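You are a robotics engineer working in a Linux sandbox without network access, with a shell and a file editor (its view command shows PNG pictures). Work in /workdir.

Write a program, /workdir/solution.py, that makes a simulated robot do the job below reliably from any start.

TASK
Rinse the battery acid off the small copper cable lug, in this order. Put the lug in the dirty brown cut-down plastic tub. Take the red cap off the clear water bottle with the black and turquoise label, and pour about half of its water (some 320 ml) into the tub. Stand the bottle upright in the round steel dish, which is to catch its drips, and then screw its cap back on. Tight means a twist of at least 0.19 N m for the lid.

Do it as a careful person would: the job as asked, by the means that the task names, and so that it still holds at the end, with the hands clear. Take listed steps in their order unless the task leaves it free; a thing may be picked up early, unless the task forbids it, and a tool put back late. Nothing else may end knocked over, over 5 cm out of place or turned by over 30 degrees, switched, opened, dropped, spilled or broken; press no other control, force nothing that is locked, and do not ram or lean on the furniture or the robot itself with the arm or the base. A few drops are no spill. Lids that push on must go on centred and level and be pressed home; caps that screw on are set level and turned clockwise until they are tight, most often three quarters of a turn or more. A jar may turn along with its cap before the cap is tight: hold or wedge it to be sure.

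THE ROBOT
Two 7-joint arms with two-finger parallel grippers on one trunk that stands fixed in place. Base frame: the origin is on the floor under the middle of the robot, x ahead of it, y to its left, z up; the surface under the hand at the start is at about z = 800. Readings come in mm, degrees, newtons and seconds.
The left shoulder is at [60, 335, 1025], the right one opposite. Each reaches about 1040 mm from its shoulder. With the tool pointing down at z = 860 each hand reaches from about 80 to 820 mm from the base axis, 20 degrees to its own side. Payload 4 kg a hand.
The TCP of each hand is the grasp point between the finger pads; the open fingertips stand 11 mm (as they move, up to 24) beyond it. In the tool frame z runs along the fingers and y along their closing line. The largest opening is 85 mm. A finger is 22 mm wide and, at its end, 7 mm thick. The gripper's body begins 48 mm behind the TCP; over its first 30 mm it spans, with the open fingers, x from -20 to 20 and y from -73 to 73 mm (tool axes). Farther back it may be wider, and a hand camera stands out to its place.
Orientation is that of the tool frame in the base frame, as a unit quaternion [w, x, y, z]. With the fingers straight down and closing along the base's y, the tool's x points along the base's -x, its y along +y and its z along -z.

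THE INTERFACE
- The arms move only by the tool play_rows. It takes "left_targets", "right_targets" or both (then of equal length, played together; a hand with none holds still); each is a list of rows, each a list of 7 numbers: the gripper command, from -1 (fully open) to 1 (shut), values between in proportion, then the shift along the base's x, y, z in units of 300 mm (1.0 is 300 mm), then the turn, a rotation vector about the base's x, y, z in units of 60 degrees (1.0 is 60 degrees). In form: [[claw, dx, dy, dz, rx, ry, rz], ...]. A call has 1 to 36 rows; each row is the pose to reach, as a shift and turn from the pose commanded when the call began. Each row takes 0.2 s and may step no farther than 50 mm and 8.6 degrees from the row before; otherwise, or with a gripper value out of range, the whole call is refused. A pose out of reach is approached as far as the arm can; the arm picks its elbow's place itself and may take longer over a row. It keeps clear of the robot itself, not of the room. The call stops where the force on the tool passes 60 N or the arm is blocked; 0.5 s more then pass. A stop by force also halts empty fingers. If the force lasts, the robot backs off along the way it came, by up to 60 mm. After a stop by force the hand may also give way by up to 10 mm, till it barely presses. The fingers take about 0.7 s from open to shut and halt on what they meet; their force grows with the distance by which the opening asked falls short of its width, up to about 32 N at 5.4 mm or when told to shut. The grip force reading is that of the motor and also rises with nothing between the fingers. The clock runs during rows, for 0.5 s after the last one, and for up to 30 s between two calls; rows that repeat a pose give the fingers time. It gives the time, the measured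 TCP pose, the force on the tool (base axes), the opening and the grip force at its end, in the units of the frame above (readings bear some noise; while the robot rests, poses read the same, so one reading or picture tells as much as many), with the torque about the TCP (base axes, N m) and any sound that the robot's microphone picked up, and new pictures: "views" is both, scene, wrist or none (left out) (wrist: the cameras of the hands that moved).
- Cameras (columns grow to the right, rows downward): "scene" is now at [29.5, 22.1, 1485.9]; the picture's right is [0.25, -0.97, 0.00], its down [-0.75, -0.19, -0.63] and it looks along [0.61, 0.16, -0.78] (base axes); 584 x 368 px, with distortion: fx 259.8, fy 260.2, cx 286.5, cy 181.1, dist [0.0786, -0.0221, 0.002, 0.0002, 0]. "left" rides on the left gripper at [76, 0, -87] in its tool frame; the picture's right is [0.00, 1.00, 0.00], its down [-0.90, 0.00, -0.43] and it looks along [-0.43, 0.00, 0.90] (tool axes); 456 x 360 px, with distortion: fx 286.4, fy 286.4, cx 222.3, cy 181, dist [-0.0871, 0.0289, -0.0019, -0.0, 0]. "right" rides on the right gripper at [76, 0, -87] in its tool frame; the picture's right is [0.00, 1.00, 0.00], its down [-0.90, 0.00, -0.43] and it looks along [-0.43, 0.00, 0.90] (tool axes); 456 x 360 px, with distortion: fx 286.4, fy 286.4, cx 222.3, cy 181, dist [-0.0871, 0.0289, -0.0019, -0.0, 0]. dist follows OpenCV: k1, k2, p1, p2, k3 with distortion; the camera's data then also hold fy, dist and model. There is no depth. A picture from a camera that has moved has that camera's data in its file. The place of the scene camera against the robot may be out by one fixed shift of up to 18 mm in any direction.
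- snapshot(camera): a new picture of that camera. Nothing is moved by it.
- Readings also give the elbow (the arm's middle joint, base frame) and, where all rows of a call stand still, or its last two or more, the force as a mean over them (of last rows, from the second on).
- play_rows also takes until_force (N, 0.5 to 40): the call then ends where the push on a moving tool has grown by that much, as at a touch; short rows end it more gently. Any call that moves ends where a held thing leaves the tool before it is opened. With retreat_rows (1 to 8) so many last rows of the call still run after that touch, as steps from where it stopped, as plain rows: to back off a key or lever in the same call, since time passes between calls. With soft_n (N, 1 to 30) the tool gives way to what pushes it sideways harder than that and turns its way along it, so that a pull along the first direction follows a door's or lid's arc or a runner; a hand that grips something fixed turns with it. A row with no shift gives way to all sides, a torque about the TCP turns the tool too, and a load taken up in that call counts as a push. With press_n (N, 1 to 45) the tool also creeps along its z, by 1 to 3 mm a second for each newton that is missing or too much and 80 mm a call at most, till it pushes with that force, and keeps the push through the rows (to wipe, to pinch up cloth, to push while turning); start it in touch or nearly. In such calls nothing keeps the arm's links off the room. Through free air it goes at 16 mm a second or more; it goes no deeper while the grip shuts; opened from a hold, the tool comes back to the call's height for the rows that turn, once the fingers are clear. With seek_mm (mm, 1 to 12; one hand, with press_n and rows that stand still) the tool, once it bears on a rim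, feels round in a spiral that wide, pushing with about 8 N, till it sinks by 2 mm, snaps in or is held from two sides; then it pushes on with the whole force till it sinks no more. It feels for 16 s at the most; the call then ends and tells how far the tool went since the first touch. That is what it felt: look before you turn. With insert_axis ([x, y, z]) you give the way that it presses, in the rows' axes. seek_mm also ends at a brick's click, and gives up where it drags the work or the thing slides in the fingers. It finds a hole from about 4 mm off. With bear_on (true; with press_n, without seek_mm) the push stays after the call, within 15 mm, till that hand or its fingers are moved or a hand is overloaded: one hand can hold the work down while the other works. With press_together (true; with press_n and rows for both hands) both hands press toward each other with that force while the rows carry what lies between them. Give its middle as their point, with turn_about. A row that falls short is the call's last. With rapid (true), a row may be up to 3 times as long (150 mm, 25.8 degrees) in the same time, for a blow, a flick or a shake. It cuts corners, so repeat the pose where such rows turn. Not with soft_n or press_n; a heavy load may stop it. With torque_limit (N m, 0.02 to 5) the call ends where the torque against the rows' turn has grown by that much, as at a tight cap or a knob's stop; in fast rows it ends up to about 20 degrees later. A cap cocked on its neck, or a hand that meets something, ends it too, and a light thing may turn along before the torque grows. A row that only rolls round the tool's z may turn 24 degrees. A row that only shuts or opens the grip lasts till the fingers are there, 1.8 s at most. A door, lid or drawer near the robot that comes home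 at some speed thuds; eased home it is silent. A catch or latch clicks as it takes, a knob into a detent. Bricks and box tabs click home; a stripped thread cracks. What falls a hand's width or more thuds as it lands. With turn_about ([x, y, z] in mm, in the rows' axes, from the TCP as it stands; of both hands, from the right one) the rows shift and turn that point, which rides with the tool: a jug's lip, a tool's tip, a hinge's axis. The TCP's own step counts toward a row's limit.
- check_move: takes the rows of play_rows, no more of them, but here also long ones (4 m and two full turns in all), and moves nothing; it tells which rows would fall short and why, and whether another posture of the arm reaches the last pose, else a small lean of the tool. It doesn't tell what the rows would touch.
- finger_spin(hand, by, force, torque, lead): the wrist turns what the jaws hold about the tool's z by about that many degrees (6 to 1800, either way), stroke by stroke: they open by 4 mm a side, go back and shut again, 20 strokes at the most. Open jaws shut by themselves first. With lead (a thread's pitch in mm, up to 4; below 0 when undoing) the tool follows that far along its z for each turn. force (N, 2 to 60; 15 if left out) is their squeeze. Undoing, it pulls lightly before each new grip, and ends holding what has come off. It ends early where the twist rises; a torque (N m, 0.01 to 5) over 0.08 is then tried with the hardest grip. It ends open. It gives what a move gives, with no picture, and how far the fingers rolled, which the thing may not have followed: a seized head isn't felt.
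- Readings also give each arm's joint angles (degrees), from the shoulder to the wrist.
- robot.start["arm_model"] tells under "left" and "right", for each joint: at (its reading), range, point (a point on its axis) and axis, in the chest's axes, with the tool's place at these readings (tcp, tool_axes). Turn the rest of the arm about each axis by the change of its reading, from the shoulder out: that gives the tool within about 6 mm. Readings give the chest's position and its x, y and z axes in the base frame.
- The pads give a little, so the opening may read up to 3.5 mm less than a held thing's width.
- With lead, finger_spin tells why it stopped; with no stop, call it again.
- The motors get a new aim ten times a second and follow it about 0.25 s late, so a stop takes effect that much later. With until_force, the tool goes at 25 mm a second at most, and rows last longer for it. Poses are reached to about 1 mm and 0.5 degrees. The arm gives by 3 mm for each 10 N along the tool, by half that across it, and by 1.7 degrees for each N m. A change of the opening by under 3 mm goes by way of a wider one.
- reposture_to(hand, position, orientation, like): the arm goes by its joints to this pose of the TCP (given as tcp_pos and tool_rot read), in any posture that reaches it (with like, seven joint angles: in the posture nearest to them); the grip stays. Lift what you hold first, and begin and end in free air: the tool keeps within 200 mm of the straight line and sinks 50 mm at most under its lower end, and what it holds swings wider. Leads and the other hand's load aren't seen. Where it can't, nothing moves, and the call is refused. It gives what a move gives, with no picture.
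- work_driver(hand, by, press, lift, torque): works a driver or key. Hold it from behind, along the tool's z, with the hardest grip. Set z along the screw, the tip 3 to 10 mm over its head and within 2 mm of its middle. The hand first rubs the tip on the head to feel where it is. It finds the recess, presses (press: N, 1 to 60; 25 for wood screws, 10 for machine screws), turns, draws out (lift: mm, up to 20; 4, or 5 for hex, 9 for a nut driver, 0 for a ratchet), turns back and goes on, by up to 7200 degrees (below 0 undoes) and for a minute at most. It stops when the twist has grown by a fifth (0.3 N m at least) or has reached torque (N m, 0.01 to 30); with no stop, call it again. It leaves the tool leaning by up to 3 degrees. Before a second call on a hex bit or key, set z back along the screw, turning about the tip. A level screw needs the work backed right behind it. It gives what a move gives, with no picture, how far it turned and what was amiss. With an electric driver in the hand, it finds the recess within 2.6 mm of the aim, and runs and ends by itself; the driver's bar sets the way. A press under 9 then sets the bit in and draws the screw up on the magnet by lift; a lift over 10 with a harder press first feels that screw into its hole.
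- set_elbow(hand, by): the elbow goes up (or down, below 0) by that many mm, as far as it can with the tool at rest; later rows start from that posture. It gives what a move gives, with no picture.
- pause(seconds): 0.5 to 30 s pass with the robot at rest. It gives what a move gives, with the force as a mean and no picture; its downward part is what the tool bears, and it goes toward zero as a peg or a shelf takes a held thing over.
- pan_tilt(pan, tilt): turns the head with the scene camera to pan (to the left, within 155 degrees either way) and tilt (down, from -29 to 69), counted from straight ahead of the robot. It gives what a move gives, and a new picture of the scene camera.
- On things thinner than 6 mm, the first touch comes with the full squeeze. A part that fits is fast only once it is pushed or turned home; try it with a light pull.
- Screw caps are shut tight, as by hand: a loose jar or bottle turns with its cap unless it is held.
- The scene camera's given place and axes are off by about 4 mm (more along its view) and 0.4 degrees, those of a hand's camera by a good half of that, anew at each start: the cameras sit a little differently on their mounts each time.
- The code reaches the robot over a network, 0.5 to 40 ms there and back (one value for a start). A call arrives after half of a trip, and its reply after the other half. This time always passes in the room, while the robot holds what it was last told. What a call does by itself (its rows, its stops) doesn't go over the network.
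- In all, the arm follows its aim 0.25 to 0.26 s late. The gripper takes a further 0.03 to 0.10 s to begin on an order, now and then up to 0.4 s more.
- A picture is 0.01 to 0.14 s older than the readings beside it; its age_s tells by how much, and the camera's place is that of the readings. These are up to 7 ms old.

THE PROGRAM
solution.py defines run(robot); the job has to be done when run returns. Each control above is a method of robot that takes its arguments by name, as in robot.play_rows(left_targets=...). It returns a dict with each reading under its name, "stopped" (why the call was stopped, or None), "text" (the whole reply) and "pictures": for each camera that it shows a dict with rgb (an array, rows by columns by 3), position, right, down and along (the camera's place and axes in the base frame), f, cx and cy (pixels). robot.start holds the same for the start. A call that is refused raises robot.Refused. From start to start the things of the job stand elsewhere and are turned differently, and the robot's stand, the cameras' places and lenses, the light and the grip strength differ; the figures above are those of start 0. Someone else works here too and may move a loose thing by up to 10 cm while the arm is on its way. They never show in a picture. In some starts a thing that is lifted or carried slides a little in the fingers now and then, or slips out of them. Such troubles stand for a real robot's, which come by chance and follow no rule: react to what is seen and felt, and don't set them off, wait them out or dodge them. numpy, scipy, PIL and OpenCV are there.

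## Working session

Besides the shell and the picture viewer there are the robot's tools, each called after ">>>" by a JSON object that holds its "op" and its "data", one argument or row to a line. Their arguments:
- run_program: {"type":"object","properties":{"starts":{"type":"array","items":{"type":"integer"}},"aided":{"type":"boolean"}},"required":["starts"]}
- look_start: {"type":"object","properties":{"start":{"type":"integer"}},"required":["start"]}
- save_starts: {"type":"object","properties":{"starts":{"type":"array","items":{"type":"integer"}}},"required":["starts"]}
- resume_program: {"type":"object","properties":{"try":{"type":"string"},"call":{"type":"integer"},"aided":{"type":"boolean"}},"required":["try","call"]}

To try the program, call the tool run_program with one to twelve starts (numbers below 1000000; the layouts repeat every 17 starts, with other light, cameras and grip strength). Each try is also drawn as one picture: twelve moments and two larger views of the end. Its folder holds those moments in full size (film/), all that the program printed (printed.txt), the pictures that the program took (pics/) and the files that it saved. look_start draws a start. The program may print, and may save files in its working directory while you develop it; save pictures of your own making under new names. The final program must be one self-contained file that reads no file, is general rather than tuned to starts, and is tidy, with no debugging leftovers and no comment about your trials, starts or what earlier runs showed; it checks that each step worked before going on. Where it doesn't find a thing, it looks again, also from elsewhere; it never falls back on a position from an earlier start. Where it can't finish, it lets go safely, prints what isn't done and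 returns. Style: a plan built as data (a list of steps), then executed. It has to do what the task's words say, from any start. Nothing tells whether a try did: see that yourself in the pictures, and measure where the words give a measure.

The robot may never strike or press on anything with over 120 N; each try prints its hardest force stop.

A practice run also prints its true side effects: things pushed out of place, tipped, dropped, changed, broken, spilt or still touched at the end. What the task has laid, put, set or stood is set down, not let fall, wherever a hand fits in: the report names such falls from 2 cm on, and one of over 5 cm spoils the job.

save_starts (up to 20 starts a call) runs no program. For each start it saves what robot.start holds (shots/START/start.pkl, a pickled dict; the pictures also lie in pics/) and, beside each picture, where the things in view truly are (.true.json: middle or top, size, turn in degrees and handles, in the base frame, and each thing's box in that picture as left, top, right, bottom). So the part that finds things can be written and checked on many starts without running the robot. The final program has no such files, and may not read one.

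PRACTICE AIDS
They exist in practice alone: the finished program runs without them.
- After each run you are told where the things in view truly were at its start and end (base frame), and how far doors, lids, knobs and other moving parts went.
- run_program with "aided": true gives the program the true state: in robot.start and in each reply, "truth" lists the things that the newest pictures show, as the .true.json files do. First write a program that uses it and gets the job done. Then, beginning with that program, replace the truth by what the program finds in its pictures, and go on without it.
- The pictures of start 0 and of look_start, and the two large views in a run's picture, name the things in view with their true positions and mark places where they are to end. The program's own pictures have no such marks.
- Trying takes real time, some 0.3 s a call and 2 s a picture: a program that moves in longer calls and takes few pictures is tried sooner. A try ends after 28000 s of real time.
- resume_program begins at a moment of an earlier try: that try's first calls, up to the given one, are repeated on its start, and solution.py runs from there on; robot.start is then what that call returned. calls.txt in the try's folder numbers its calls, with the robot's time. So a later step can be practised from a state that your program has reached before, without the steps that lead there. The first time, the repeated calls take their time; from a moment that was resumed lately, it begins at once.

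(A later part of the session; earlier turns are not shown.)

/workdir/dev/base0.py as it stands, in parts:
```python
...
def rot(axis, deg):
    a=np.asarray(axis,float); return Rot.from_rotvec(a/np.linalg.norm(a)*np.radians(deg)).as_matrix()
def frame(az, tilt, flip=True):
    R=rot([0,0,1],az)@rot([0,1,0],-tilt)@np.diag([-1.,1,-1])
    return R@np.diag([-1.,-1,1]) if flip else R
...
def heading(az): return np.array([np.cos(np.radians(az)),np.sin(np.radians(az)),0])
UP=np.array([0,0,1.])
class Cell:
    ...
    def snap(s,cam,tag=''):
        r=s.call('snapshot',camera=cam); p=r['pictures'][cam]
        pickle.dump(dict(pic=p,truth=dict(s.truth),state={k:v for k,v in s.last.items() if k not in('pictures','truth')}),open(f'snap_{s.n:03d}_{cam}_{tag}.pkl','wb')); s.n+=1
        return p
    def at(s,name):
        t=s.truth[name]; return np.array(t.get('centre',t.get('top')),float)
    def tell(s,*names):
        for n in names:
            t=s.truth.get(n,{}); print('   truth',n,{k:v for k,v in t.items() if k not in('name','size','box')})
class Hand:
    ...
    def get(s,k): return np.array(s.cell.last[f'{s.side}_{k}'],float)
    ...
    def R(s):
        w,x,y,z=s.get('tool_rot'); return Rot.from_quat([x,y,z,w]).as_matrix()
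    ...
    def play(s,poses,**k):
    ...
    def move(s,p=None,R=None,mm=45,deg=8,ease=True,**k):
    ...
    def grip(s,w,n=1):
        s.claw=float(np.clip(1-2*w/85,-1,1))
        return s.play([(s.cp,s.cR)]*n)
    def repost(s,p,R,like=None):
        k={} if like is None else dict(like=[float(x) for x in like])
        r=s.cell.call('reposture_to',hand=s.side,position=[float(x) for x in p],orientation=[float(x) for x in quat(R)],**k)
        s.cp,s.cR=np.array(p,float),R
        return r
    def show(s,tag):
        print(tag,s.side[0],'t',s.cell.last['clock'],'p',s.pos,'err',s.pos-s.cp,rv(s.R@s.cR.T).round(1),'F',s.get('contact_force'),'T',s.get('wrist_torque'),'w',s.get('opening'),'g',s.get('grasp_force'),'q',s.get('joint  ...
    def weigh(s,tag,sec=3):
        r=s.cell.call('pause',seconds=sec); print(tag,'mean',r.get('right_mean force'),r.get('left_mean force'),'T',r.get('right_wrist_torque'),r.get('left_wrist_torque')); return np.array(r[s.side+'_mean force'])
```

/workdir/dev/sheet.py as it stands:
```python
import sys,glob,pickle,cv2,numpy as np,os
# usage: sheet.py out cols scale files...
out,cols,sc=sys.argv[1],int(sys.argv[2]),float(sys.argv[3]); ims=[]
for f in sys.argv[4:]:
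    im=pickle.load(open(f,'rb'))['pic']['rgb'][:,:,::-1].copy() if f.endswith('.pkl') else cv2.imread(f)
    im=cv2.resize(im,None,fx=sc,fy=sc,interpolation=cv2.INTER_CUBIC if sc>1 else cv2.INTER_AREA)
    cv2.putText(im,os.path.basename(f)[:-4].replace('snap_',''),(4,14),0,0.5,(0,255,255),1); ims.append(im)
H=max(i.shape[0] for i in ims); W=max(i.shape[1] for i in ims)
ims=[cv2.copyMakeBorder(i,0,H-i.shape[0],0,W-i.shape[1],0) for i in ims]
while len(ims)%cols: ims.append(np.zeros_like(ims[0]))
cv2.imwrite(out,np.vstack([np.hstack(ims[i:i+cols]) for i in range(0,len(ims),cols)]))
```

```bash
cd /workdir; d=$(ls -d runs/* | tail -1); echo $d; cat $d/printed.txt | cut -c1-220 | head -48; python3 dev/sheet.py view/a.png 4 0.8 $d/snap_*left*.pkl $d/snap_*right*.pkl $d/snap_*scene*.pkl
```

```text
runs/004_start0
up l t 5.9 p [ 429.5  363.6 1130.3] err [-0.5 -0.4  0.3] [-0.  -0.  -0.3] F [-0.2 -0.2  0. ] T [ 0.01 -0.03 -0.01] w 85.1 g 0.2 q [ 55. -13.  70. 102. -15.  69.  66.]
in r t 16.9 p [428.  364.8 903.9] err [-2.   0.8 -1.1] [-0.  -0.2 -0.1] F [ 0.7  0.4 -0.3] T [ 0.04 -0.01  0.  ] w 85.3 g 0.0 q [ 47.  57. -22.  96.  -0. -42.  20.]
grip r t 18.5 p [428.5 364.4 905.1] err [-1.5  0.4  0.1] [ 0.  -0.1 -0.1] F [ 0.2 -1.   2.7] T [-0.01  0.02  0.06] w 68.3 g 31.9 q [ 46.  56. -22.  97.  -0. -42.  20.]
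   truth lid {'centre': [429.0, 366.0, 1035.0], 'yaw': -10.0, 'tilt': 0, 'foot_top_z': [1024.0, 1046.0]}
   truth deionised water bottle {'centre': [429.0, 366.0, 921.0], 'yaw': -10.0, 'tilt': 0, 'foot_top_z': [800.0, 1043.0]}
down l t 22.0 p [ 428.8  365.2 1050. ] err [-0.2 -0.8  0. ] [-0.  -0.   0.1] F [0.6 0.  0.2] T [-0.02 -0.02 -0.03] w 50.5 g 0.0 q [ 66. -12.  86. 114. -18.  55.  75.]
gripped l t 23.2 p [ 428.9  365.4 1050.2] err [-0.1 -0.6  0.2] [-0.1 -0.1  0.1] F [-0.1  0.3  0.7] T [-0.11  0.02  0.01] w 34.4 g 32.1 q [ 66. -12.  85. 114. -18.  55.  75.]
turn3 l t 24.8 p [ 428.7  365.9 1050.2] err [-0.3 -0.1  0.2] [-0.5 -0.  -0.8] F [ 1.2 -1.2  0.2] T [-0.21  0.03 -0.3 ] w 34.4 g 31.9 q [ 63. -12.  83. 115. -19.  55.  74.]
turn6 l t 25.8 p [ 428.5  365.9 1050.2] err [-0.5 -0.1  0.2] [-0.4  0.2 -0.7] F [ 1.9 -1.1  0.4] T [-0.3   0.02 -0.31] w 34.4 g 31.5 q [ 58. -11.  78. 116. -19.  53.  71.]
turn9 l t 26.7 p [ 429.4  365.6 1050.1] err [ 0.4 -0.4  0.1] [-0.4  0.3 -0.6] F [-0.6  0.2 -0.4] T [-0.28  0.08 -0.31] w 34.4 g 31.7 q [ 54. -11.  73. 116. -18.  52.  67.]
turn14 l t 27.8 p [ 429.   365.9 1050.1] err [ 0.  -0.1  0.1] [-0.5  0.1 -0.6] F [ 0.2 -1.2 -0.8] T [-0.35  0.16 -0.21] w 34.4 g 31.7 q [ 49. -12.  66. 118. -16.  48.  59.]
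stroke l t 32.0 p [ 430.6  366.8 1051.4] err [1.6 0.8 1.4] [-0.2 -0.3 -0.2] F [-1.7 -0.7  2.7] T [-0.08 -0.01  0.01] w 34.4 g 31.7 q [-10.   2. -28. 112.  34.  61. -88.]
    r t 32.0 p [428.9 364.9 905.2] err [-1.1  0.9  0.2] [ 0.6  0.  -0. ] F [1.2 2.2 3.5] T [0.21 0.1  0.13] w 68.3 g 31.8 q [ 46.  57. -22.  96.   0. -43.  19.]
stopped stopped in row 3 (left hand): the force on the tool changed by as much as was asked; the commanded pose now li
pull l t 33.1 p [ 430.2  366.3 1051.3] err [0. 0. 0.] [0. 0. 0.] F [-2.  -0.3 -1.1] T [-0.15 -0.09  0.03] w 34.4 g 32.0 q [-10.   1. -28. 112.  34.  60. -88.]
   truth lid {'centre': [430.0, 366.0, 1037.0], 'yaw': 89.0, 'tilt': 0, 'foot_top_z': [1026.0, 1048.0]}
gripped l t 41.1 p [ 427.8  366.1 1050.3] err [-1.2  0.1  0.3] [ 0.5 -0.5  0.4] F [0.  2.1 1. ] T [ 0.07  0.04 -0.01] w 34.5 g 31.9 q [ 67. -18.  81. 115. -10.  53.  66.]
stroke l t 45.7 p [ 427.7  364.3 1051.1] err [-1.3 -1.7  1.1] [ 0.6  0.3 -0.1] F [ 0.7 -0.2  8.2] T [ 0.01  0.16 -0.01] w 34.0 g 31.9 q [ -4.   2. -23. 112.  34.  62. -88.]
    r t 45.7 p [428.4 364.6 905. ] err [-1.6  0.6  0. ] [ 0.6 -0.4 -0. ] F [-1.8 -0.7  0.1] T [ 0.1  -0.17  0.08] w 68.1 g 31.8 q [ 46.  57. -22.  97.   0. -43.  19.]
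stopped stopped in row 3 (left hand): the force on the tool changed by as much as was asked; the commanded pose now li
pull l t 47.1 p [ 427.8  365.1 1051.4] err [0. 0. 0.] [0. 0. 0.] F [ 0.4 -0.5 -0.3] T [-0.03  0.04  0.  ] w 34.0 g 32.4 q [ -4.   2. -23. 112.  34.  62. -88.]
   truth lid {'centre': [429.0, 367.0, 1038.0], 'yaw': -172.0, 'tilt': 0, 'foot_top_z': [1027.0, 1049.0]}
gripped l t 54.3 p [ 429.2  366.9 1050.7] err [0.2 0.9 0.7] [0.3 0.1 0.2] F [ 0.1 -1.1  0.2] T [-0.01  0.01 -0.01] w 34.3 g 31.7 q [ 70. -18.  83. 114.  -9.  54.  65.]
stroke l t 58.9 p [ 429.4  366.1 1051.4] err [0.4 0.1 1.4] [-0.2  0.3  0.2] F [-0.4  0.   1.9] T [ 0.    0.09 -0.01] w 34.3 g 32.0 q [ -0.   2. -18. 112.  33.  61. -87.]
    r t 58.9 p [428.5 365.  904.9] err [-1.5  1.  -0.1] [ 0.8 -0.4  0.1] F [ 0.3  0.5 -0.1] T [ 0.18 -0.01 -0.01] w 68.1 g 31.5 q [ 46.  57. -22.  97.   0. -44.  19.]
pull l t 60.0 p [ 427.9  366.  1056.6] err [-1.1  0.   0.6] [-0.3  0.3  0.2] F [ 0.2 -0.1 -0.1] T [-0.01  0.01 -0.02] w 34.3 g 31.9 q [ -0.   1. -18. 112.  33.  62. -87.]
   truth lid {'centre': [428.0, 366.0, 1044.0], 'yaw': -71.0, 'tilt': 0, 'foot_top_z': [1033.0, 1055.0]}
lift l t 61.0 p [ 427.3  365.5 1096.4] err [-1.7 -0.5  0.4] [-0.3  0.3  0.2] F [ 0.5  0.3 -0.1] T [-0.02  0.03  0.01] w 34.3 g 31.9 q [ -1.  -1. -18. 106.  30.  68. -82.]
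   truth lid {'centre': [427.0, 365.0, 1083.0], 'yaw': -71.0, 'tilt': 0, 'foot_top_z': [1072.0, 1095.0]}
real 161.62070035934448
on table mean [-0.18, -0.14, 0.09] [0.05, -0.02, 0.08] T [0.1, 0.04, -0.01] [0.0, -0.02, 0.01]
lifted r t 68.9 p [427.5 364.1 966.1] err [-2.5  0.1  1.1] [ 0.4 -0.4  0.1] F [ 0.3 -0.2 -6.6] T [0.   0.02 0.01] w 68.1 g 31.6 q [ 46.  49. -22.  97.  -3. -36.  20.]
full mean [0.07, 0.06, -6.55] [-0.03, 0.03, -0.11] T [-0.01, 0.01, -0.02] [0.01, 0.02, 0.0]
   truth deionised water bottle {'centre': [428.0, 366.0, 982.0], 'yaw': -10.0, 'tilt': 0, 'foot_top_z': [861.0, 1104.0]}
carried r t 76.8 p [474.8 -47.9 988.4] err [-1.84  0.11  1.5 ] [ 0.4 -0.5 -0. ] F [ 1.1  0.8 -6.1] T [0.01 0.   0.  ] w 68.1 g 32.1 q [-19.  35. -29. 135.  64. -52.  -5.]
58 r t 82.6 p [428.8 -26.4 911.1] err [-1.63  0.06 -0.05] [ 0.1 -0.1 -0.6] F [-0.8 -0.3 -6.6] T [-0.03 -0.09  0.02] w 68.7 g 31.8 q [-24.  60. -32. 130.  80. -54. -49.]
real 209.59340119361877
th58 mean [0.04, -0.09, -6.7] [0.01, -0.01, -0.23] T [-0.03, -0.11, -0.03] [-0.03, -0.04, 0.01]
    ml -15
th60 mean [-0.17, 0.01, -6.81] [-0.09, -0.16, -0.11] T [-0.07, -0.1, 0.0] [-0.01, 0.02, 0.02]
    ml -27
th62 mean [-0.1, 0.19, -6.7] [0.16, -0.2, 0.02] T [-0.04, -0.07, 0.03] [0.01, 0.02, 0.02]
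    ml -15
th64 mean [0.07, 0.05, -6.72] [0.03, -0.05, 0.02] T [-0.07, -0.1, 0.01] [0.0, 0.03, 0.01]
    ml -17
th66 mean [0.07, 0.07, -6.63] [0.04, -0.01, 0.1] T [-0.05, -0.14, 0.03] [-0.04, -0.02, -0.03]
    ml -8
th68 mean [0.15, -0.18, -6.84] [-0.12, -0.12, 0.14] T [-0.04, -0.11, 0.01] [0.01, -0.02, -0.01]
```

View /workdir/view/a.png

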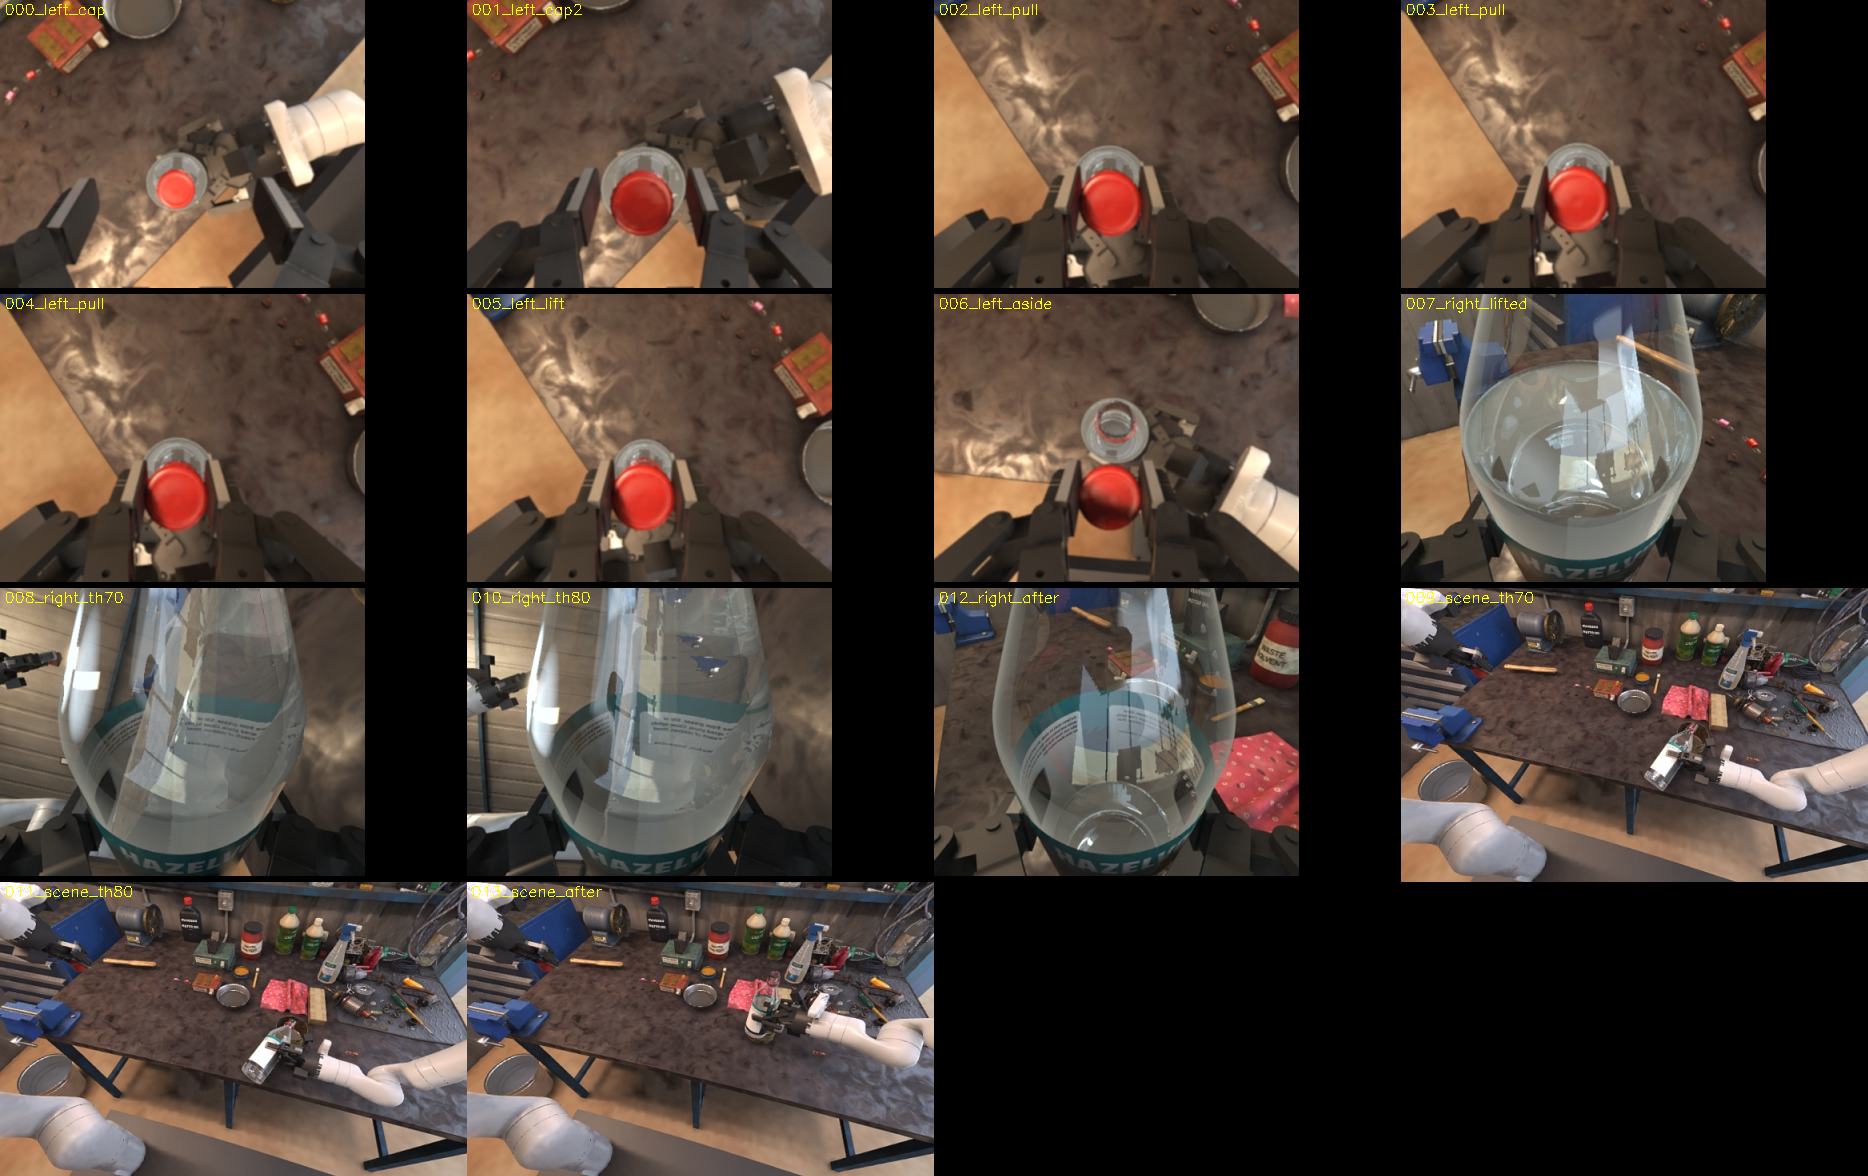

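```bash
cd /workdir
cat > dev/e4.py <<'E'
def run(robot):
    t0=time.time()
    c=Cell(robot); L,R=c.left,c.right
    bot=c.at('deionised water bottle'); dish=c.at('dish')
    F=frame(70,72)
    g=np.r_[bot[:2],905]
    pre=g-F[:,2]*100
    az0=np.degrees(np.arctan2(bot[1]-335,bot[0]-60))
    L.repost([bot[0],bot[1],1130],frame(az0-50,30),[0,20,0,80,0,60,0])
    r=R.repost(pre+UP*60,F,[30,55,-35,100,10,-40,30])
    R.move(pre,F)
    R.move(g,F,mm=30)
    R.grip(0)
    c.snap('left','cap')
    bot=c.at('lid')
    L.grip(50)
    top=np.array([bot[0],bot[1],1050])
    L.move(top,mm=25)
    for k in range(3):
        c.snap('left','open')
        L.grip(0)
        L.move(L.cp+1.4*UP,frame(az0+50,30),ease=False)
        if k<2:
            L.grip(48); c.snap('left','open2')
            L.move(R=frame(az0-50,30),ease=False)
    held=R.R.T@(L.pos-R.pos); L.show('off')
    L.move(L.cp+UP*40)
    c.snap('left','lift'); c.tell('lid')
    az1=np.degrees(np.arctan2(dish[1]-335,dish[0]-60))
    L.move([dish[0]-130,dish[1]+150,1190],frame(az1,30)); c.snap('left','dish')
    R.move(R.cp+UP*90)
    azd=np.degrees(np.arctan2(dish[1]+335,dish[0]-60))+20
    R.move([dish[0],dish[1],985],frame(azd,72)); R.show('over')
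    c.snap('left','dish2'); c.snap('right','dish2')
    R.move([dish[0],dish[1],930]); R.move([dish[0],dish[1],900],mm=4,ease=False,until_force=4); R.show('down')
    R.weigh('w',1)
    c.snap('right','stood'); c.tell('deionised water bottle','dish')
    m=R.pos+R.R@held; print('mouth',m)
    L.move(m+UP*45-heading(az1)*45,frame(az1,30)); L.show('aside'); c.snap('left','mouth45')
    L.move(m+UP*28-heading(az1)*40); c.snap('left','mouth28')
    for off in (0,2,3.5,5):
        L.move(m+UP*28+heading(az1)*off); L.show(f'above{off}')
        L.move(m-UP*8+heading(az1)*off,mm=3,ease=False,until_force=4); L.show('touch')
        c.snap('left',f'touch{off}'); c.tell('lid')
        if off>3:
            L.play([(L.cp,L.cR)]*3,press_n=6,seek_mm=6,insert_axis=[0,0,-1]); L.show('seek'); c.snap('left',f'seek{off}'); c.tell('lid','deionised water bottle')
        if off<5: L.move(L.cp+UP*25)
    for k in range(5):
        L.grip(48); c.snap('left','free'); c.tell('lid')
        L.move(R=frame(az1+45,30),ease=False)
        L.grip(0); L.show('gripped')
        r=L.move(L.cp-1.3*UP,frame(az1-45,30),deg=6,ease=False,torque_limit=0.25); L.show('stroke'); R.show('  ')
        if r['stopped']: break
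    c.snap('left','tight'); c.tell('lid','deionised water bottle')
    for k in range(5):
        L.move(R=rot(UP,-3)@L.cR,deg=1.5,ease=False); L.show('more'); print('     R',R.get('wrist_torque'))
    c.snap('left','tight'); c.tell('lid','deionised water bottle')
    print('real',time.time()-t0)
E
cat dev/base0.py dev/e4.py > solution.py
```

```text
(no output)
```

>>> {"op": "run_program", "data": {
  "starts": [4,12],
  "aided": true
}}

```text
start 4: the program ran to its end; ended at 134 s after 80 calls; force stops 0; side effects: battery water is still touched; battery water/cap is still touched; picture: runs/005_start4/film.png
truly, at the start (base frame, mm): cable lug middle [430.0, -231.0, 805.0], turned -175.0 degrees; cut-down tub middle [485.0, 76.0, 837.0], turned 175.0 degrees; deionised water bottle middle [511.0, 273.0, 921.0], turned -53.0 degrees; dish top [740.0, 77.0, 815.0], turned 60.0 degrees; lid middle [511.0, 273.0, 1035.0], turned -53.0 degrees
truly, at the end (base frame, mm): cable lug middle [430.0, -231.0, 805.0], turned -175.0 degrees; cut-down tub middle [485.0, 76.0, 837.0], turned 175.0 degrees; deionised water bottle middle [744.0, 75.0, 937.0], turned -75.0 degrees; lid middle [743.0, 76.0, 1051.0], turned -90.0 degrees; steel parts dish middle [747.0, 79.0, 822.0], turned 58.0 degrees; spotted rag middle [856.0, -10.0, 807.0], its own corners [[758.0, 103.0, 801.0], [753.0, -107.0, 801.0], [952.0, -98.0, 801.0], [963.0, 78.0, 801.0]], 74% lying open; taped carton middle [805.0, -137.0, 818.0], turned -89.0 degrees; grease brush middle [953.0, 154.0, 803.0], turned 2.0 degrees; tester switch middle [768.0, 332.0, 824.0], turned to -17.9 degrees (shut -18.0, open 18.0); grease tin middle [950.0, 230.0, 817.0], turned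 -90.0 degrees; drive pinion middle [877.0, -217.0, 834.0], slid to -0.0 (shut 0.0, open 15.0); shift fork middle [867.0, -238.0, 868.0], turned to -0.0 degrees (shut 0.0, open 22.0); centre plate middle [857.0, -241.0, 839.0], turned to 0.0 degrees (shut 0.0, open 360.0); growler switch middle [966.0, 334.0, 840.0], turned to -17.9 degrees (shut -18.0, open 18.0); starter armature middle [841.0, -260.0, 834.0], turned -131.0 degrees; spray bottle middle [1014.0, -182.0, 907.0], turned -104.0 degrees
truly, parts that move: tester switch turns from -18 (shut) to 18 (open) degrees: -17.9 at the start, -17.9 to -17.9 on the way, -17.9 at the end; drive pinion slides from 0 (shut) to 15 (open) mm: -0 at the start, -0 to -0 on the way, -0 at the end; shift fork turns from 0 (shut) to 22 (open) degrees: -0 at the start, -0 to -0 on the way, -0 at the end; centre plate turns from 0 (shut) to 360 (open) degrees: 0 at the start, 0 to 0 on the way, 0 at the end; growler switch turns from -18 (shut) to 18 (open) degrees: -17.9 at the start, -17.9 to -17.9 on the way, -17.9 at the end
 119.5 p [ 742.    75.4 1065.3] err [ 0.5 -0.1  0.8] [ 0.3 -0.2 -0.2] F [-1.2  1.9  0.8] T [ 0.3  -0.18 -0.02] w 34.6 g 41.7 q [ -1.  53. -43.  35.  13.  77.  44.]
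   r t 119.5 p [741.6  75.8 920.5] err [ 1.2 -1.6 -0.6] [ 0.   0.4 -0. ] F [ 1.2 -1.7 -3.3] T [-0.03  0.15  0.03] w 69.8 g 39.1 q [ -2.  62. -38.  88.  38. -25.   8.]
   truth lid {'centre': [740.0, 77.0, 1051.0], 'yaw': 2.0, 'tilt': 1, 'foot_top_z': [1040.0, 1063.0]}
gripped l t 124.5 p [ 741.3   76.  1064.4] err [-0.2  0.5 -0.1] [-0.   0.1 -0.1] F [-0.5  0.3  1.9] T [0.12 0.   0.04] w 33.9 g 41.7 q [ 29.  48.  -3.  37.  27.  78. -57.]
stopped stopped in row 15 (left hand): the torque grew by the amount asked; the commanded pose is now the measured one
stroke l t 128.0 p [ 741.    75.6 1063.5] err [0. 0. 0.] [0. 0. 0.] F [-0.4  2.1 -0.4] T [ 0.06 -0.02 -0.26] w 33.9 g 41.4 q [ -1.  50. -40.  41.  13.  71.  37.]
   r t 128.0 p [741.2  76.1 920.2] err [ 0.8 -1.3 -0.9] [ 0.1 -0.1 -0.1] F [ 0.4 -2.1 -4.3] T [ 0.04 -0.01  0.23] w 69.8 g 39.1 q [ -2.  62. -38.  89.  38. -26.   8.]
   truth lid {'centre': [741.0, 76.0, 1051.0], 'yaw': -82.0, 'tilt': 1, 'foot_top_z': [1039.0, 1062.0]}
   truth deionised water bottle {'centre': [742.0, 77.0, 937.0], 'yaw': -72.0, 'tilt': 1, 'foot_top_z': [815.0, 1059.0]}
more l t 129.0 p [ 741.6   75.9 1063.7] err [0.6 0.3 0.2] [-0.1  0.1  1.3] F [ 0.2 -0.3 -0.2] T [0.02 0.02 0.35] w 33.9 g 42.0 q [ -1.  51. -41.  39.  12.  73.  38.]
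     R [ 0.   -0.06 -0.29]
more l t 130.1 p [ 741.6   75.5 1063.5] err [ 0.6 -0.1  0. ] [0.  0.2 1.3] F [-1.1 -0.3 -0.5] T [0.02 0.04 0.3 ] w 34.3 g 41.7 q [ -0.  52. -41.  36.  12.  76.  42.]
     R [ 0.01 -0.04 -0.3 ]
more l t 132.0 p [ 741.3   75.5 1063.6] err [ 0.3 -0.1  0.1] [0.2 0.  2. ] F [1.4 0.1 0.1] T [ 0.09 -0.05  0.72] w 34.3 g 41.7 q [ -0.  53. -42.  34.  12.  78.  44.]
     R [-0.18 -0.26 -0.77]
more l t 133.1 p [ 742.    75.2 1063.5] err [ 1.  -0.4  0. ] [ 0.2 -0.2  3. ] F [ 3.2 -0.6 -0.2] T [ 0.31 -0.07  1.18] w 34.3 g 41.3 q [  0.  54. -42.  32.  12.  79.  47.]
     R [-0.41 -0.34 -1.21]
more l t 134.2 p [ 742.6   76.  1063.9] err [1.6 0.4 0.4] [ 0.2 -0.   3.1] F [ 2.8 -1.7 -0.2] T [ 0.2  -0.17  1.22] w 34.3 g 41.4 q [  1.  56. -43.  28.  12.  83.  50.]
     R [-0.33 -0.21 -1.21]
   truth lid {'centre': [743.0, 76.0, 1051.0], 'yaw': -90.0, 'tilt': 1, 'foot_top_z': [1039.0, 1062.0]}
   truth deionised water bottle {'centre': [744.0, 75.0, 937.0], 'yaw': -75.0, 'tilt': 1, 'foot_top_z': [815.0, 1059.0]}
real 284.9524405002594

start 12: the program ran to its end; ended at 124 s after 80 calls; force stops 0; side effects: battery water is still touched; battery water/cap is still touched; picture: runs/005_start12/film.png
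truly, at the start (base frame, mm): cable lug middle [485.0, -149.0, 805.0], turned -148.0 degrees; cut-down tub middle [417.0, 70.0, 837.0], turned -131.0 degrees; deionised water bottle middle [515.0, 210.0, 921.0], turned 0.0 degrees; dish top [675.0, 279.0, 814.0], turned 95.0 degrees; lid middle [515.0, 210.0, 1035.0], turned 0.0 degrees; steel parts dish middle [675.0, 279.0, 821.0], turned 95.0 degrees
truly, at the end (base frame, mm): cable lug middle [485.0, -149.0, 805.0], turned -148.0 degrees; cut-down tub middle [417.0, 70.0, 837.0], turned -131.0 degrees; deionised water bottle middle [677.0, 281.0, 936.0], turned -11.0 degrees; dish top [675.0, 279.0, 814.0], turned 95.0 degrees; lid middle [677.0, 282.0, 1050.0], turned -13.0 degrees; steel parts dish middle [675.0, 279.0, 821.0], turned 95.0 degrees; tester switch middle [668.0, 382.0, 824.0], turned to -17.9 degrees (shut -18.0, open 18.0); grease tin middle [850.0, 280.0, 817.0], turned -90.0 degrees; grease brush middle [853.0, 204.0, 803.0], turned 2.0 degrees; growler switch middle [866.0, 384.0, 840.0], turned to -17.9 degrees (shut -18.0, open 18.0); spotted rag middle [754.0, 40.0, 807.0], its own corners [[652.0, 150.0, 801.0], [653.0, -57.0, 801.0], [852.0, -48.0, 801.0], [861.0, 128.0, 801.0]], 74% lying open; 50 amp fuse link middle [735.0, 530.0, 804.0], turned -108.0 degrees; 30 amp fuse link middle [735.0, 590.0, 804.0], turned -78.0 degrees; new carbon brush middle [670.0, 610.0, 807.0], turned -90.0 degrees; can lid middle [1050.0, 270.0, 953.0], turned -90.0 degrees; waste solvent can middle [1050.0, 270.0, 879.0], turned -90.0 degrees
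truly, parts that move: tester switch turns from -18 (shut) to 18 (open) degrees: -17.9 at the start, -17.9 to -17.9 on the way, -17.9 at the end; shift fork turns from 0 (shut) to 22 (open) degrees: -0 at the start, -0 to -0 on the way, -0 at the end; drive pinion slides from 0 (shut) to 15 (open) mm: -0 at the start, -0 to -0 on the way, -0 at the end; centre plate turns from 0 (shut) to 360 (open) degrees: 0 at the start, 0 to 0 on the way, 0 at the end; growler switch turns from -18 (shut) to 18 (open) degrees: -17.9 at the start, -17.9 to -17.9 on the way, -17.9 at the end
.4 1065.8] err [ 0.  -1.4  0.2] [-0.8 -0.4 -0.2] F [ 0.3 -2.7  0.4] T [-0.3  -0.1   0.03] w 34.1 g 41.3 q [-20.  32. -21.  69. -15.  62.  59.]
   r t 109.7 p [674.8 281.3 919.1] err [ 0.   1.3 -0.9] [-0.2  0.2  0.1] F [-1.2  2.3 -5. ] T [-0.09 -0.02 -0.05] w 66.1 g 36.0 q [ 15.  70. -45.  70.  46. -13.   4.]
   truth lid {'centre': [676.0, 281.0, 1051.0], 'yaw': 79.0, 'tilt': 0, 'foot_top_z': [1040.0, 1062.0]}
gripped l t 114.5 p [ 677.9  282.8 1066.2] err [0.7 0.  0.6] [ 0.3 -0.2  0.1] F [0.1 0.5 1.3] T [ 0.   -0.01  0.03] w 34.4 g 42.1 q [ 30.  31.  24.  71.  13.  62. -55.]
stopped stopped in row 15 (left hand): the torque grew by the amount asked; the commanded pose is now the measured one
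stroke l t 118.1 p [ 677.7  280.3 1065.6] err [0. 0. 0.] [0. 0. 0.] F [ 0.2 -0.1  0.1] T [-0.01 -0.01 -0.23] w 34.4 g 41.9 q [-17.  30. -18.  73. -16.  59.  53.]
   r t 118.1 p [675.1 281.  919.2] err [ 0.3  1.  -0.8] [-0.2  0.2  0.1] F [ 0.2  0.3 -4.2] T [-0.02 -0.08  0.24] w 66.1 g 36.4 q [ 15.  70. -45.  71.  46. -13.   4.]
   truth lid {'centre': [675.0, 282.0, 1050.0], 'yaw': -4.0, 'tilt': 0, 'foot_top_z': [1039.0, 1061.0]}
   truth deionised water bottle {'centre': [675.0, 281.0, 936.0], 'yaw': -10.0, 'tilt': 0, 'foot_top_z': [814.0, 1057.0]}
more l t 119.2 p [ 677.9  281.8 1065.5] err [ 0.2  1.5 -0.1] [-0.3  0.1  1.4] F [ 0.8 -1.3  0.7] T [-0.02  0.03  0.37] w 34.4 g 41.7 q [-18.  30. -18.  72. -16.  60.  55.]
     R [-0.07 -0.04 -0.28]
more l t 120.4 p [ 677.1  280.7 1065.5] err [-0.6  0.4 -0.1] [-0.1 -0.2  1.5] F [ 1.9  0.1 -0.4] T [ 0.03 -0.06  0.34] w 34.4 g 41.5 q [-19.  31. -19.  70. -16.  61.  58.]
     R [-0.01 -0.21 -0.35]
more l t 121.5 p [ 677.2  281.  1065.6] err [-0.5  0.7  0. ] [-0.2 -0.2  1.4] F [ 2.4 -1.8  1. ] T [-0.01 -0.19  0.35] w 34.4 g 41.7 q [-20.  32. -20.  69. -16.  64.  60.]
     R [-0.09 -0.13 -0.33]
more l t 122.6 p [ 678.7  280.4 1065.6] err [1.  0.1 0. ] [ 0.1 -0.1  1.9] F [ 2.3 -0.3 -0.4] T [-0.06  0.    0.71] w 34.4 g 41.9 q [-20.  34. -20.  67. -16.  66.  62.]
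     R [-0.18 -0.24 -0.66]
more l t 123.7 p [ 678.3  280.  1065.5] err [ 0.6 -0.3 -0.1] [-0.1 -0.1  1.9] F [ 2.4 -0.8  2.4] T [-0.04  0.    0.63] w 33.9 g 41.8 q [-20.  35. -21.  65. -16.  67.  65.]
     R [-0.16 -0.27 -0.64]
   truth lid {'centre': [677.0, 282.0, 1050.0], 'yaw': -13.0, 'tilt': 1, 'foot_top_z': [1038.0, 1061.0]}
   truth deionised water bottle {'centre': [677.0, 281.0, 936.0], 'yaw': -11.0, 'tilt': 1, 'foot_top_z': [814.0, 1058.0]}
real 251.70762157440186
```

```bash
cd /workdir; ls runs; d=$(ls -d runs/*start4 | tail -1); echo $d; cat $d/printed.txt | sed 's/ q \[.*//; s/foot_top_z//; s/deionised water//' | cut -c1-170 | head -48; python3 dev/sheet.py view/a.png 4 1 $d/snap_*dish*.pkl $d/snap_*mouth*.pkl $d/snap_*stood*.pkl $d/snap_*touch0*.pkl  $d/snap_*seek5*.pkl
```

```text
002_start0
003_start0
004_start0
005_start12
005_start4
runs/005_start4
off l t 43.1 p [ 509.6  273.9 1054.4] err [-0.4 -0.1  0.2] [ 0.4 -0.3  0. ] F [-0.2 -0.6  2.3] T [-0.06  0.05  0.01] w 33.9 g 41.9
   truth lid {'centre': [510.0, 273.0, 1078.0], 'yaw': -113.0, 'tilt': 0, '': [1067.0, 1089.0]}
over r t 51.0 p [738.9  77.3 985.5] err [-1.1  0.3  0.5] [-0.1  0.1  0.1] F [ 0.3 -0.2 -6.6] T [ 0.   -0.02  0.02] w 70.1 g 39.6
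stopped stopped in row 5 (right hand): the force on the tool changed by as much as was asked; the commanded pose now l
down r t 53.7 p [740.4  77.4 921.1] err [0. 0. 0.] [0. 0. 0.] F [-0.6 -0.7 -3.5] T [-0.04 -0.03  0.02] w 70.1 g 39.3
w mean [-0.32, -0.11, -3.7] [-0.15, -0.18, -0.16] T [-0.03, -0.03, 0.0] [-0.03, 0.01, -0.02]
   truth  bottle {'centre': [741.0, 78.0, 937.0], 'yaw': -72.0, 'tilt': 0, '': [815.0, 1058.0]}
   truth dish {'top': [740.0, 77.0, 815.0], 'yaw': 60.0}
mouth [ 740.14   78.75 1069.79]
aside l t 57.1 p [ 699.3   93.7 1115.6] err [ 1.23 -1.01  0.81] [ 0.1 -0.2 -0.1] F [-0.4 -0.2  0.5] T [-0.04  0.01 -0.01] w 33.5 g 41.7
above0 l t 59.7 p [ 741.5   80.2 1100.9] err [1.36 1.45 3.11] [ 0.  -0.2  0. ] F [-0.7  0.8 -0.6] T [-0.02  0.   -0.05] w 33.5 g 41.5
stopped stopped in row 8 (left hand): the force on the tool changed by as much as was asked; the commanded pose now li
touch l t 61.9 p [ 740.3   79.  1083.3] err [0. 0. 0.] [0. 0. 0.] F [-0.1  0.1  0.8] T [-0.03 -0.03  0.02] w 33.5 g 41.9
   truth lid {'centre': [739.0, 79.0, 1070.0], 'yaw': -175.0, 'tilt': 2, '': [1058.0, 1082.0]}
above2 l t 64.1 p [ 741.9   78.3 1097.1] err [-0.11  0.26 -0.69] [ 0.  -0.  -0.1] F [ 0.2 -0.2 -0.8] T [ 0.   -0.03 -0.01] w 33.5 g 41.8
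stopped stopped in row 12 (left hand): the force on the tool changed by as much as was asked; the commanded pose now l
touch l t 67.1 p [ 742.7   77.3 1067.5] err [0. 0. 0.] [0. 0. 0.] F [-0.7  0.  -0.4] T [-0.01 -0.03 -0.01] w 33.5 g 41.7
   truth lid {'centre': [742.0, 78.0, 1054.0], 'yaw': -175.0, 'tilt': 0, '': [1043.0, 1065.0]}
above3.5 l t 68.8 p [ 742.3   76.8 1098.2] err [-1.12 -0.71  0.41] [ 0.3  0.4 -0.1] F [ 0.2  0.8 -0.7] T [-0.02 -0.01 -0.02] w 33.5 g 42.7
stopped stopped in row 12 (left hand): the force on the tool changed by as much as was asked; the commanded pose now l
touch l t 71.7 p [ 743.    77.4 1067.4] err [0. 0. 0.] [0. 0. 0.] F [-0.5 -0.3  1.5] T [-0.11 -0.03  0.01] w 33.5 g 41.9
   truth lid {'centre': [742.0, 78.0, 1054.0], 'yaw': -175.0, 'tilt': 0, '': [1043.0, 1065.0]}
   > the left tool went since the first touch: [-2.2, 3.3, -0.5]
seek l t 88.9 p [ 740.3   80.3 1066.4] err [0. 0. 0.] [0. 0. 0.] F [ 0.7 -2.6  6.9] T [-0.19 -0.17  0.  ] w 34.0 g 41.7
   truth lid {'centre': [739.0, 81.0, 1053.0], 'yaw': -177.0, 'tilt': 0, '': [1042.0, 1064.0]}
   truth  bottle {'centre': [740.0, 80.0, 936.0], 'yaw': -72.0, 'tilt': 1, '': [814.0, 1058.0]}
above5 l t 90.4 p [ 744.2   80.1 1091.1] err [-0.62  3.12 -6.69] [0.6 0.7 0. ] F [ 0.5 -0.4  0.1] T [-0.01 -0.01  0.  ] w 34.0 g 41.8
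stopped stopped in row 5 (left hand): the force on the tool changed by as much as was asked; the commanded pose now li
touch l t 91.9 p [ 744.8   79.8 1082.7] err [0. 0. 0.] [0. 0. 0.] F [0.8 0.7 0.3] T [-0.03  0.01 -0.02] w 34.0 g 41.9
   truth lid {'centre': [743.0, 80.0, 1069.0], 'yaw': -177.0, 'tilt': 0, '': [1058.0, 1080.0]}
   > the left tool went since the first touch: [-3.3, -4.2, -15.2]
stopped stopped in row 3 (left hand): it sank and bears again, or is held from two sides; the commanded pose is now th
seek l t 103.3 p [ 741.5   75.5 1067.1] err [0. 0. 0.] [0. 0. 0.] F [-0.1  0.8  0.5] T [-0.02 -0.06  0.02] w 33.4 g 41.9
   truth lid {'centre': [740.0, 76.0, 1054.0], 'yaw': -177.0, 'tilt': 1, '': [1042.0, 1065.0]}
   truth  bottle {'centre': [742.0, 77.0, 937.0], 'yaw': -72.0, 'tilt': 1, '': [814.0, 1059.0]}
   truth lid {'centre': [741.0, 77.0, 1053.0], 'yaw': -177.0, 'tilt': 1, '': [1042.0, 1065.0]}
gripped l t 107.3 p [ 741.2   75.7 1066. ] err [-0.3  0.2 -1.1] [-0.1  0.  -0.2] F [-2.   0.2  0.1] T [0.04 0.05 0.04] w 34.2 g 42.0
stroke l t 110.8 p [ 741.2   76.  1065.1] err [-0.3  0.5 -0.7] [ 0.1  0.2 -0.1] F [-2.   2.3  0.1] T [0.26 0.09 0.03] w 34.6 g 41.7
   r t 110.8 p [741.4  76.2 920.2] err [ 1.  -1.2 -0.9] [0.1 0.1 0. ] F [ 0.4 -1.4 -3.4] T [-0.03  0.03 -0.02] w 69.8 g 38.9
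   truth lid {'centre': [740.0, 77.0, 1052.0], 'yaw': 92.0, 'tilt': 1, '': [1041.0, 1064.0]}
gripped l t 115.9 p [ 741.4   76.1 1066. ] err [-0.1  0.6  0.2] [0.2 0.  0.1] F [-1.3  0.8  0.3] T [ 0.16  0.05 -0.02] w 34.6 g 41.8
stroke l t 119.5 p [ 742.    75.4 1065.3] err [ 0.5 -0.1  0.8] [ 0.3 -0.2 -0.2] F [-1.2  1.9  0.8] T [ 0.3  -0.18 -0.02] w 34.6 g 41.7
   r t 119.5 p [741.6  75.8 920.5] err [ 1.2 -1.6 -0.6] [ 0.   0.4 -0. ] F [ 1.2 -1.7 -3.3] T [-0.03  0.15  0.03] w 69.8 g 39.1
   truth lid {'centre': [740.0, 77.0, 1051.0], 'yaw': 2.0, 'tilt': 1, '': [1040.0, 1063.0]}
gripped l t 124.5 p [ 741.3   76.  1064.4] err [-0.2  0.5 -0.1] [-0.   0.1 -0.1] F [-0.5  0.3  1.9] T [0.12 0.   0.04] w 33.9 g 41.7
stopped stopped in row 15 (left hand): the torque grew by the amount asked; the commanded pose is now the measured one
stroke l t 128.0 p [ 741.    75.6 1063.5] err [0. 0. 0.] [0. 0. 0.] F [-0.4  2.1 -0.4] T [ 0.06 -0.02 -0.26] w 33.9 g 41.4
   r t 128.0 p [741.2  76.1 920.2] err [ 0.8 -1.3 -0.9] [ 0.1 -0.1 -0.1] F [ 0.4 -2.1 -4.3] T [ 0.04 -0.01  0.23] w 69.8 g 39.1
```

View /workdir/view/a.png

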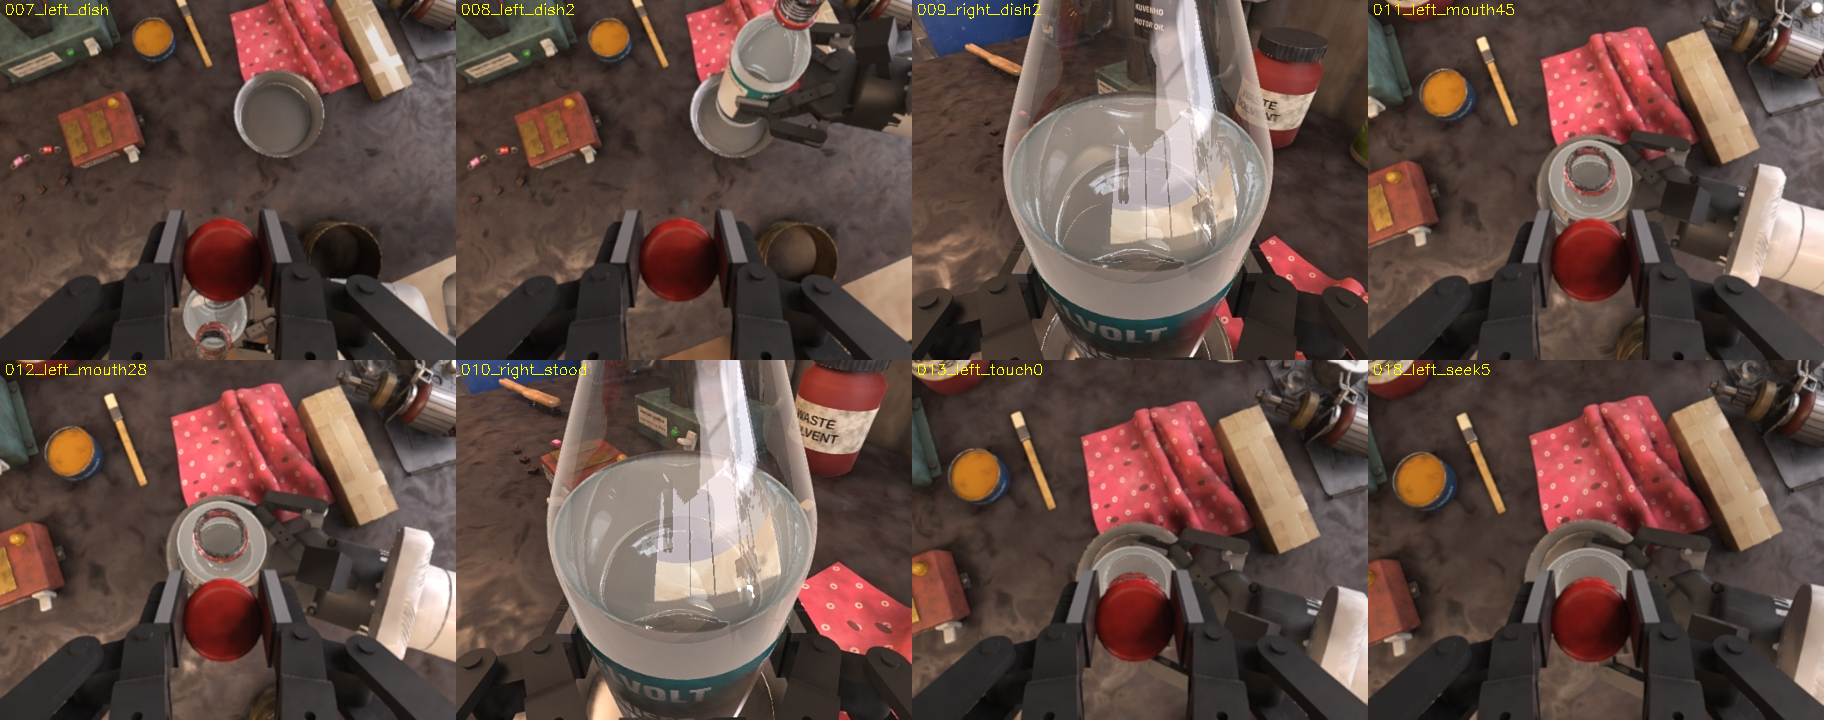

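>>> {"op": "save_starts", "data": {
  "starts": [17,18,19,20,21,22,23,24,25,26,27,28,29,30,31,32,33,34,35,36]
}}

```text
shots/17: start.pkl, pics/000_scene.true.json, pics/000_right.true.json, pics/000_left.true.json
shots/18: start.pkl, pics/000_scene.true.json, pics/000_right.true.json, pics/000_left.true.json
shots/19: start.pkl, pics/000_scene.true.json, pics/000_right.true.json, pics/000_left.true.json
shots/20: start.pkl, pics/000_scene.true.json, pics/000_right.true.json, pics/000_left.true.json
shots/21: start.pkl, pics/000_scene.true.json, pics/000_right.true.json, pics/000_left.true.json
shots/22: start.pkl, pics/000_scene.true.json, pics/000_right.true.json, pics/000_left.true.json
shots/23: start.pkl, pics/000_scene.true.json, pics/000_right.true.json, pics/000_left.true.json
shots/24: start.pkl, pics/000_scene.true.json, pics/000_right.true.json, pics/000_left.true.json
shots/25: start.pkl, pics/000_scene.true.json, pics/000_right.true.json, pics/000_left.true.json
shots/26: start.pkl, pics/000_scene.true.json, pics/000_right.true.json, pics/000_left.true.json
shots/27: start.pkl, pics/000_scene.true.json, pics/000_right.true.json, pics/000_left.true.json
shots/28: start.pkl, pics/000_scene.true.json, pics/000_right.true.json, pics/000_left.true.json
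shots/29: start.pkl, pics/000_scene.true.json, pics/000_right.true.json, pics/000_left.true.json
shots/30: start.pkl, pics/000_scene.true.json, pics/000_right.true.json, pics/000_left.true.json
shots/31: start.pkl, pics/000_scene.true.json, pics/000_right.true.json, pics/000_left.true.json
shots/32: start.pkl, pics/000_scene.true.json, pics/000_right.true.json, pics/000_left.true.json
shots/33: start.pkl, pics/000_scene.true.json, pics/000_right.true.json, pics/000_left.true.json
shots/34: start.pkl, pics/000_scene.true.json, pics/000_right.true.json, pics/000_left.true.json
shots/35: start.pkl, pics/000_scene.true.json, pics/000_right.true.json, pics/000_left.true.json
shots/36: start.pkl, pics/000_scene.true.json, pics/000_right.true.json, pics/000_left.true.json
```

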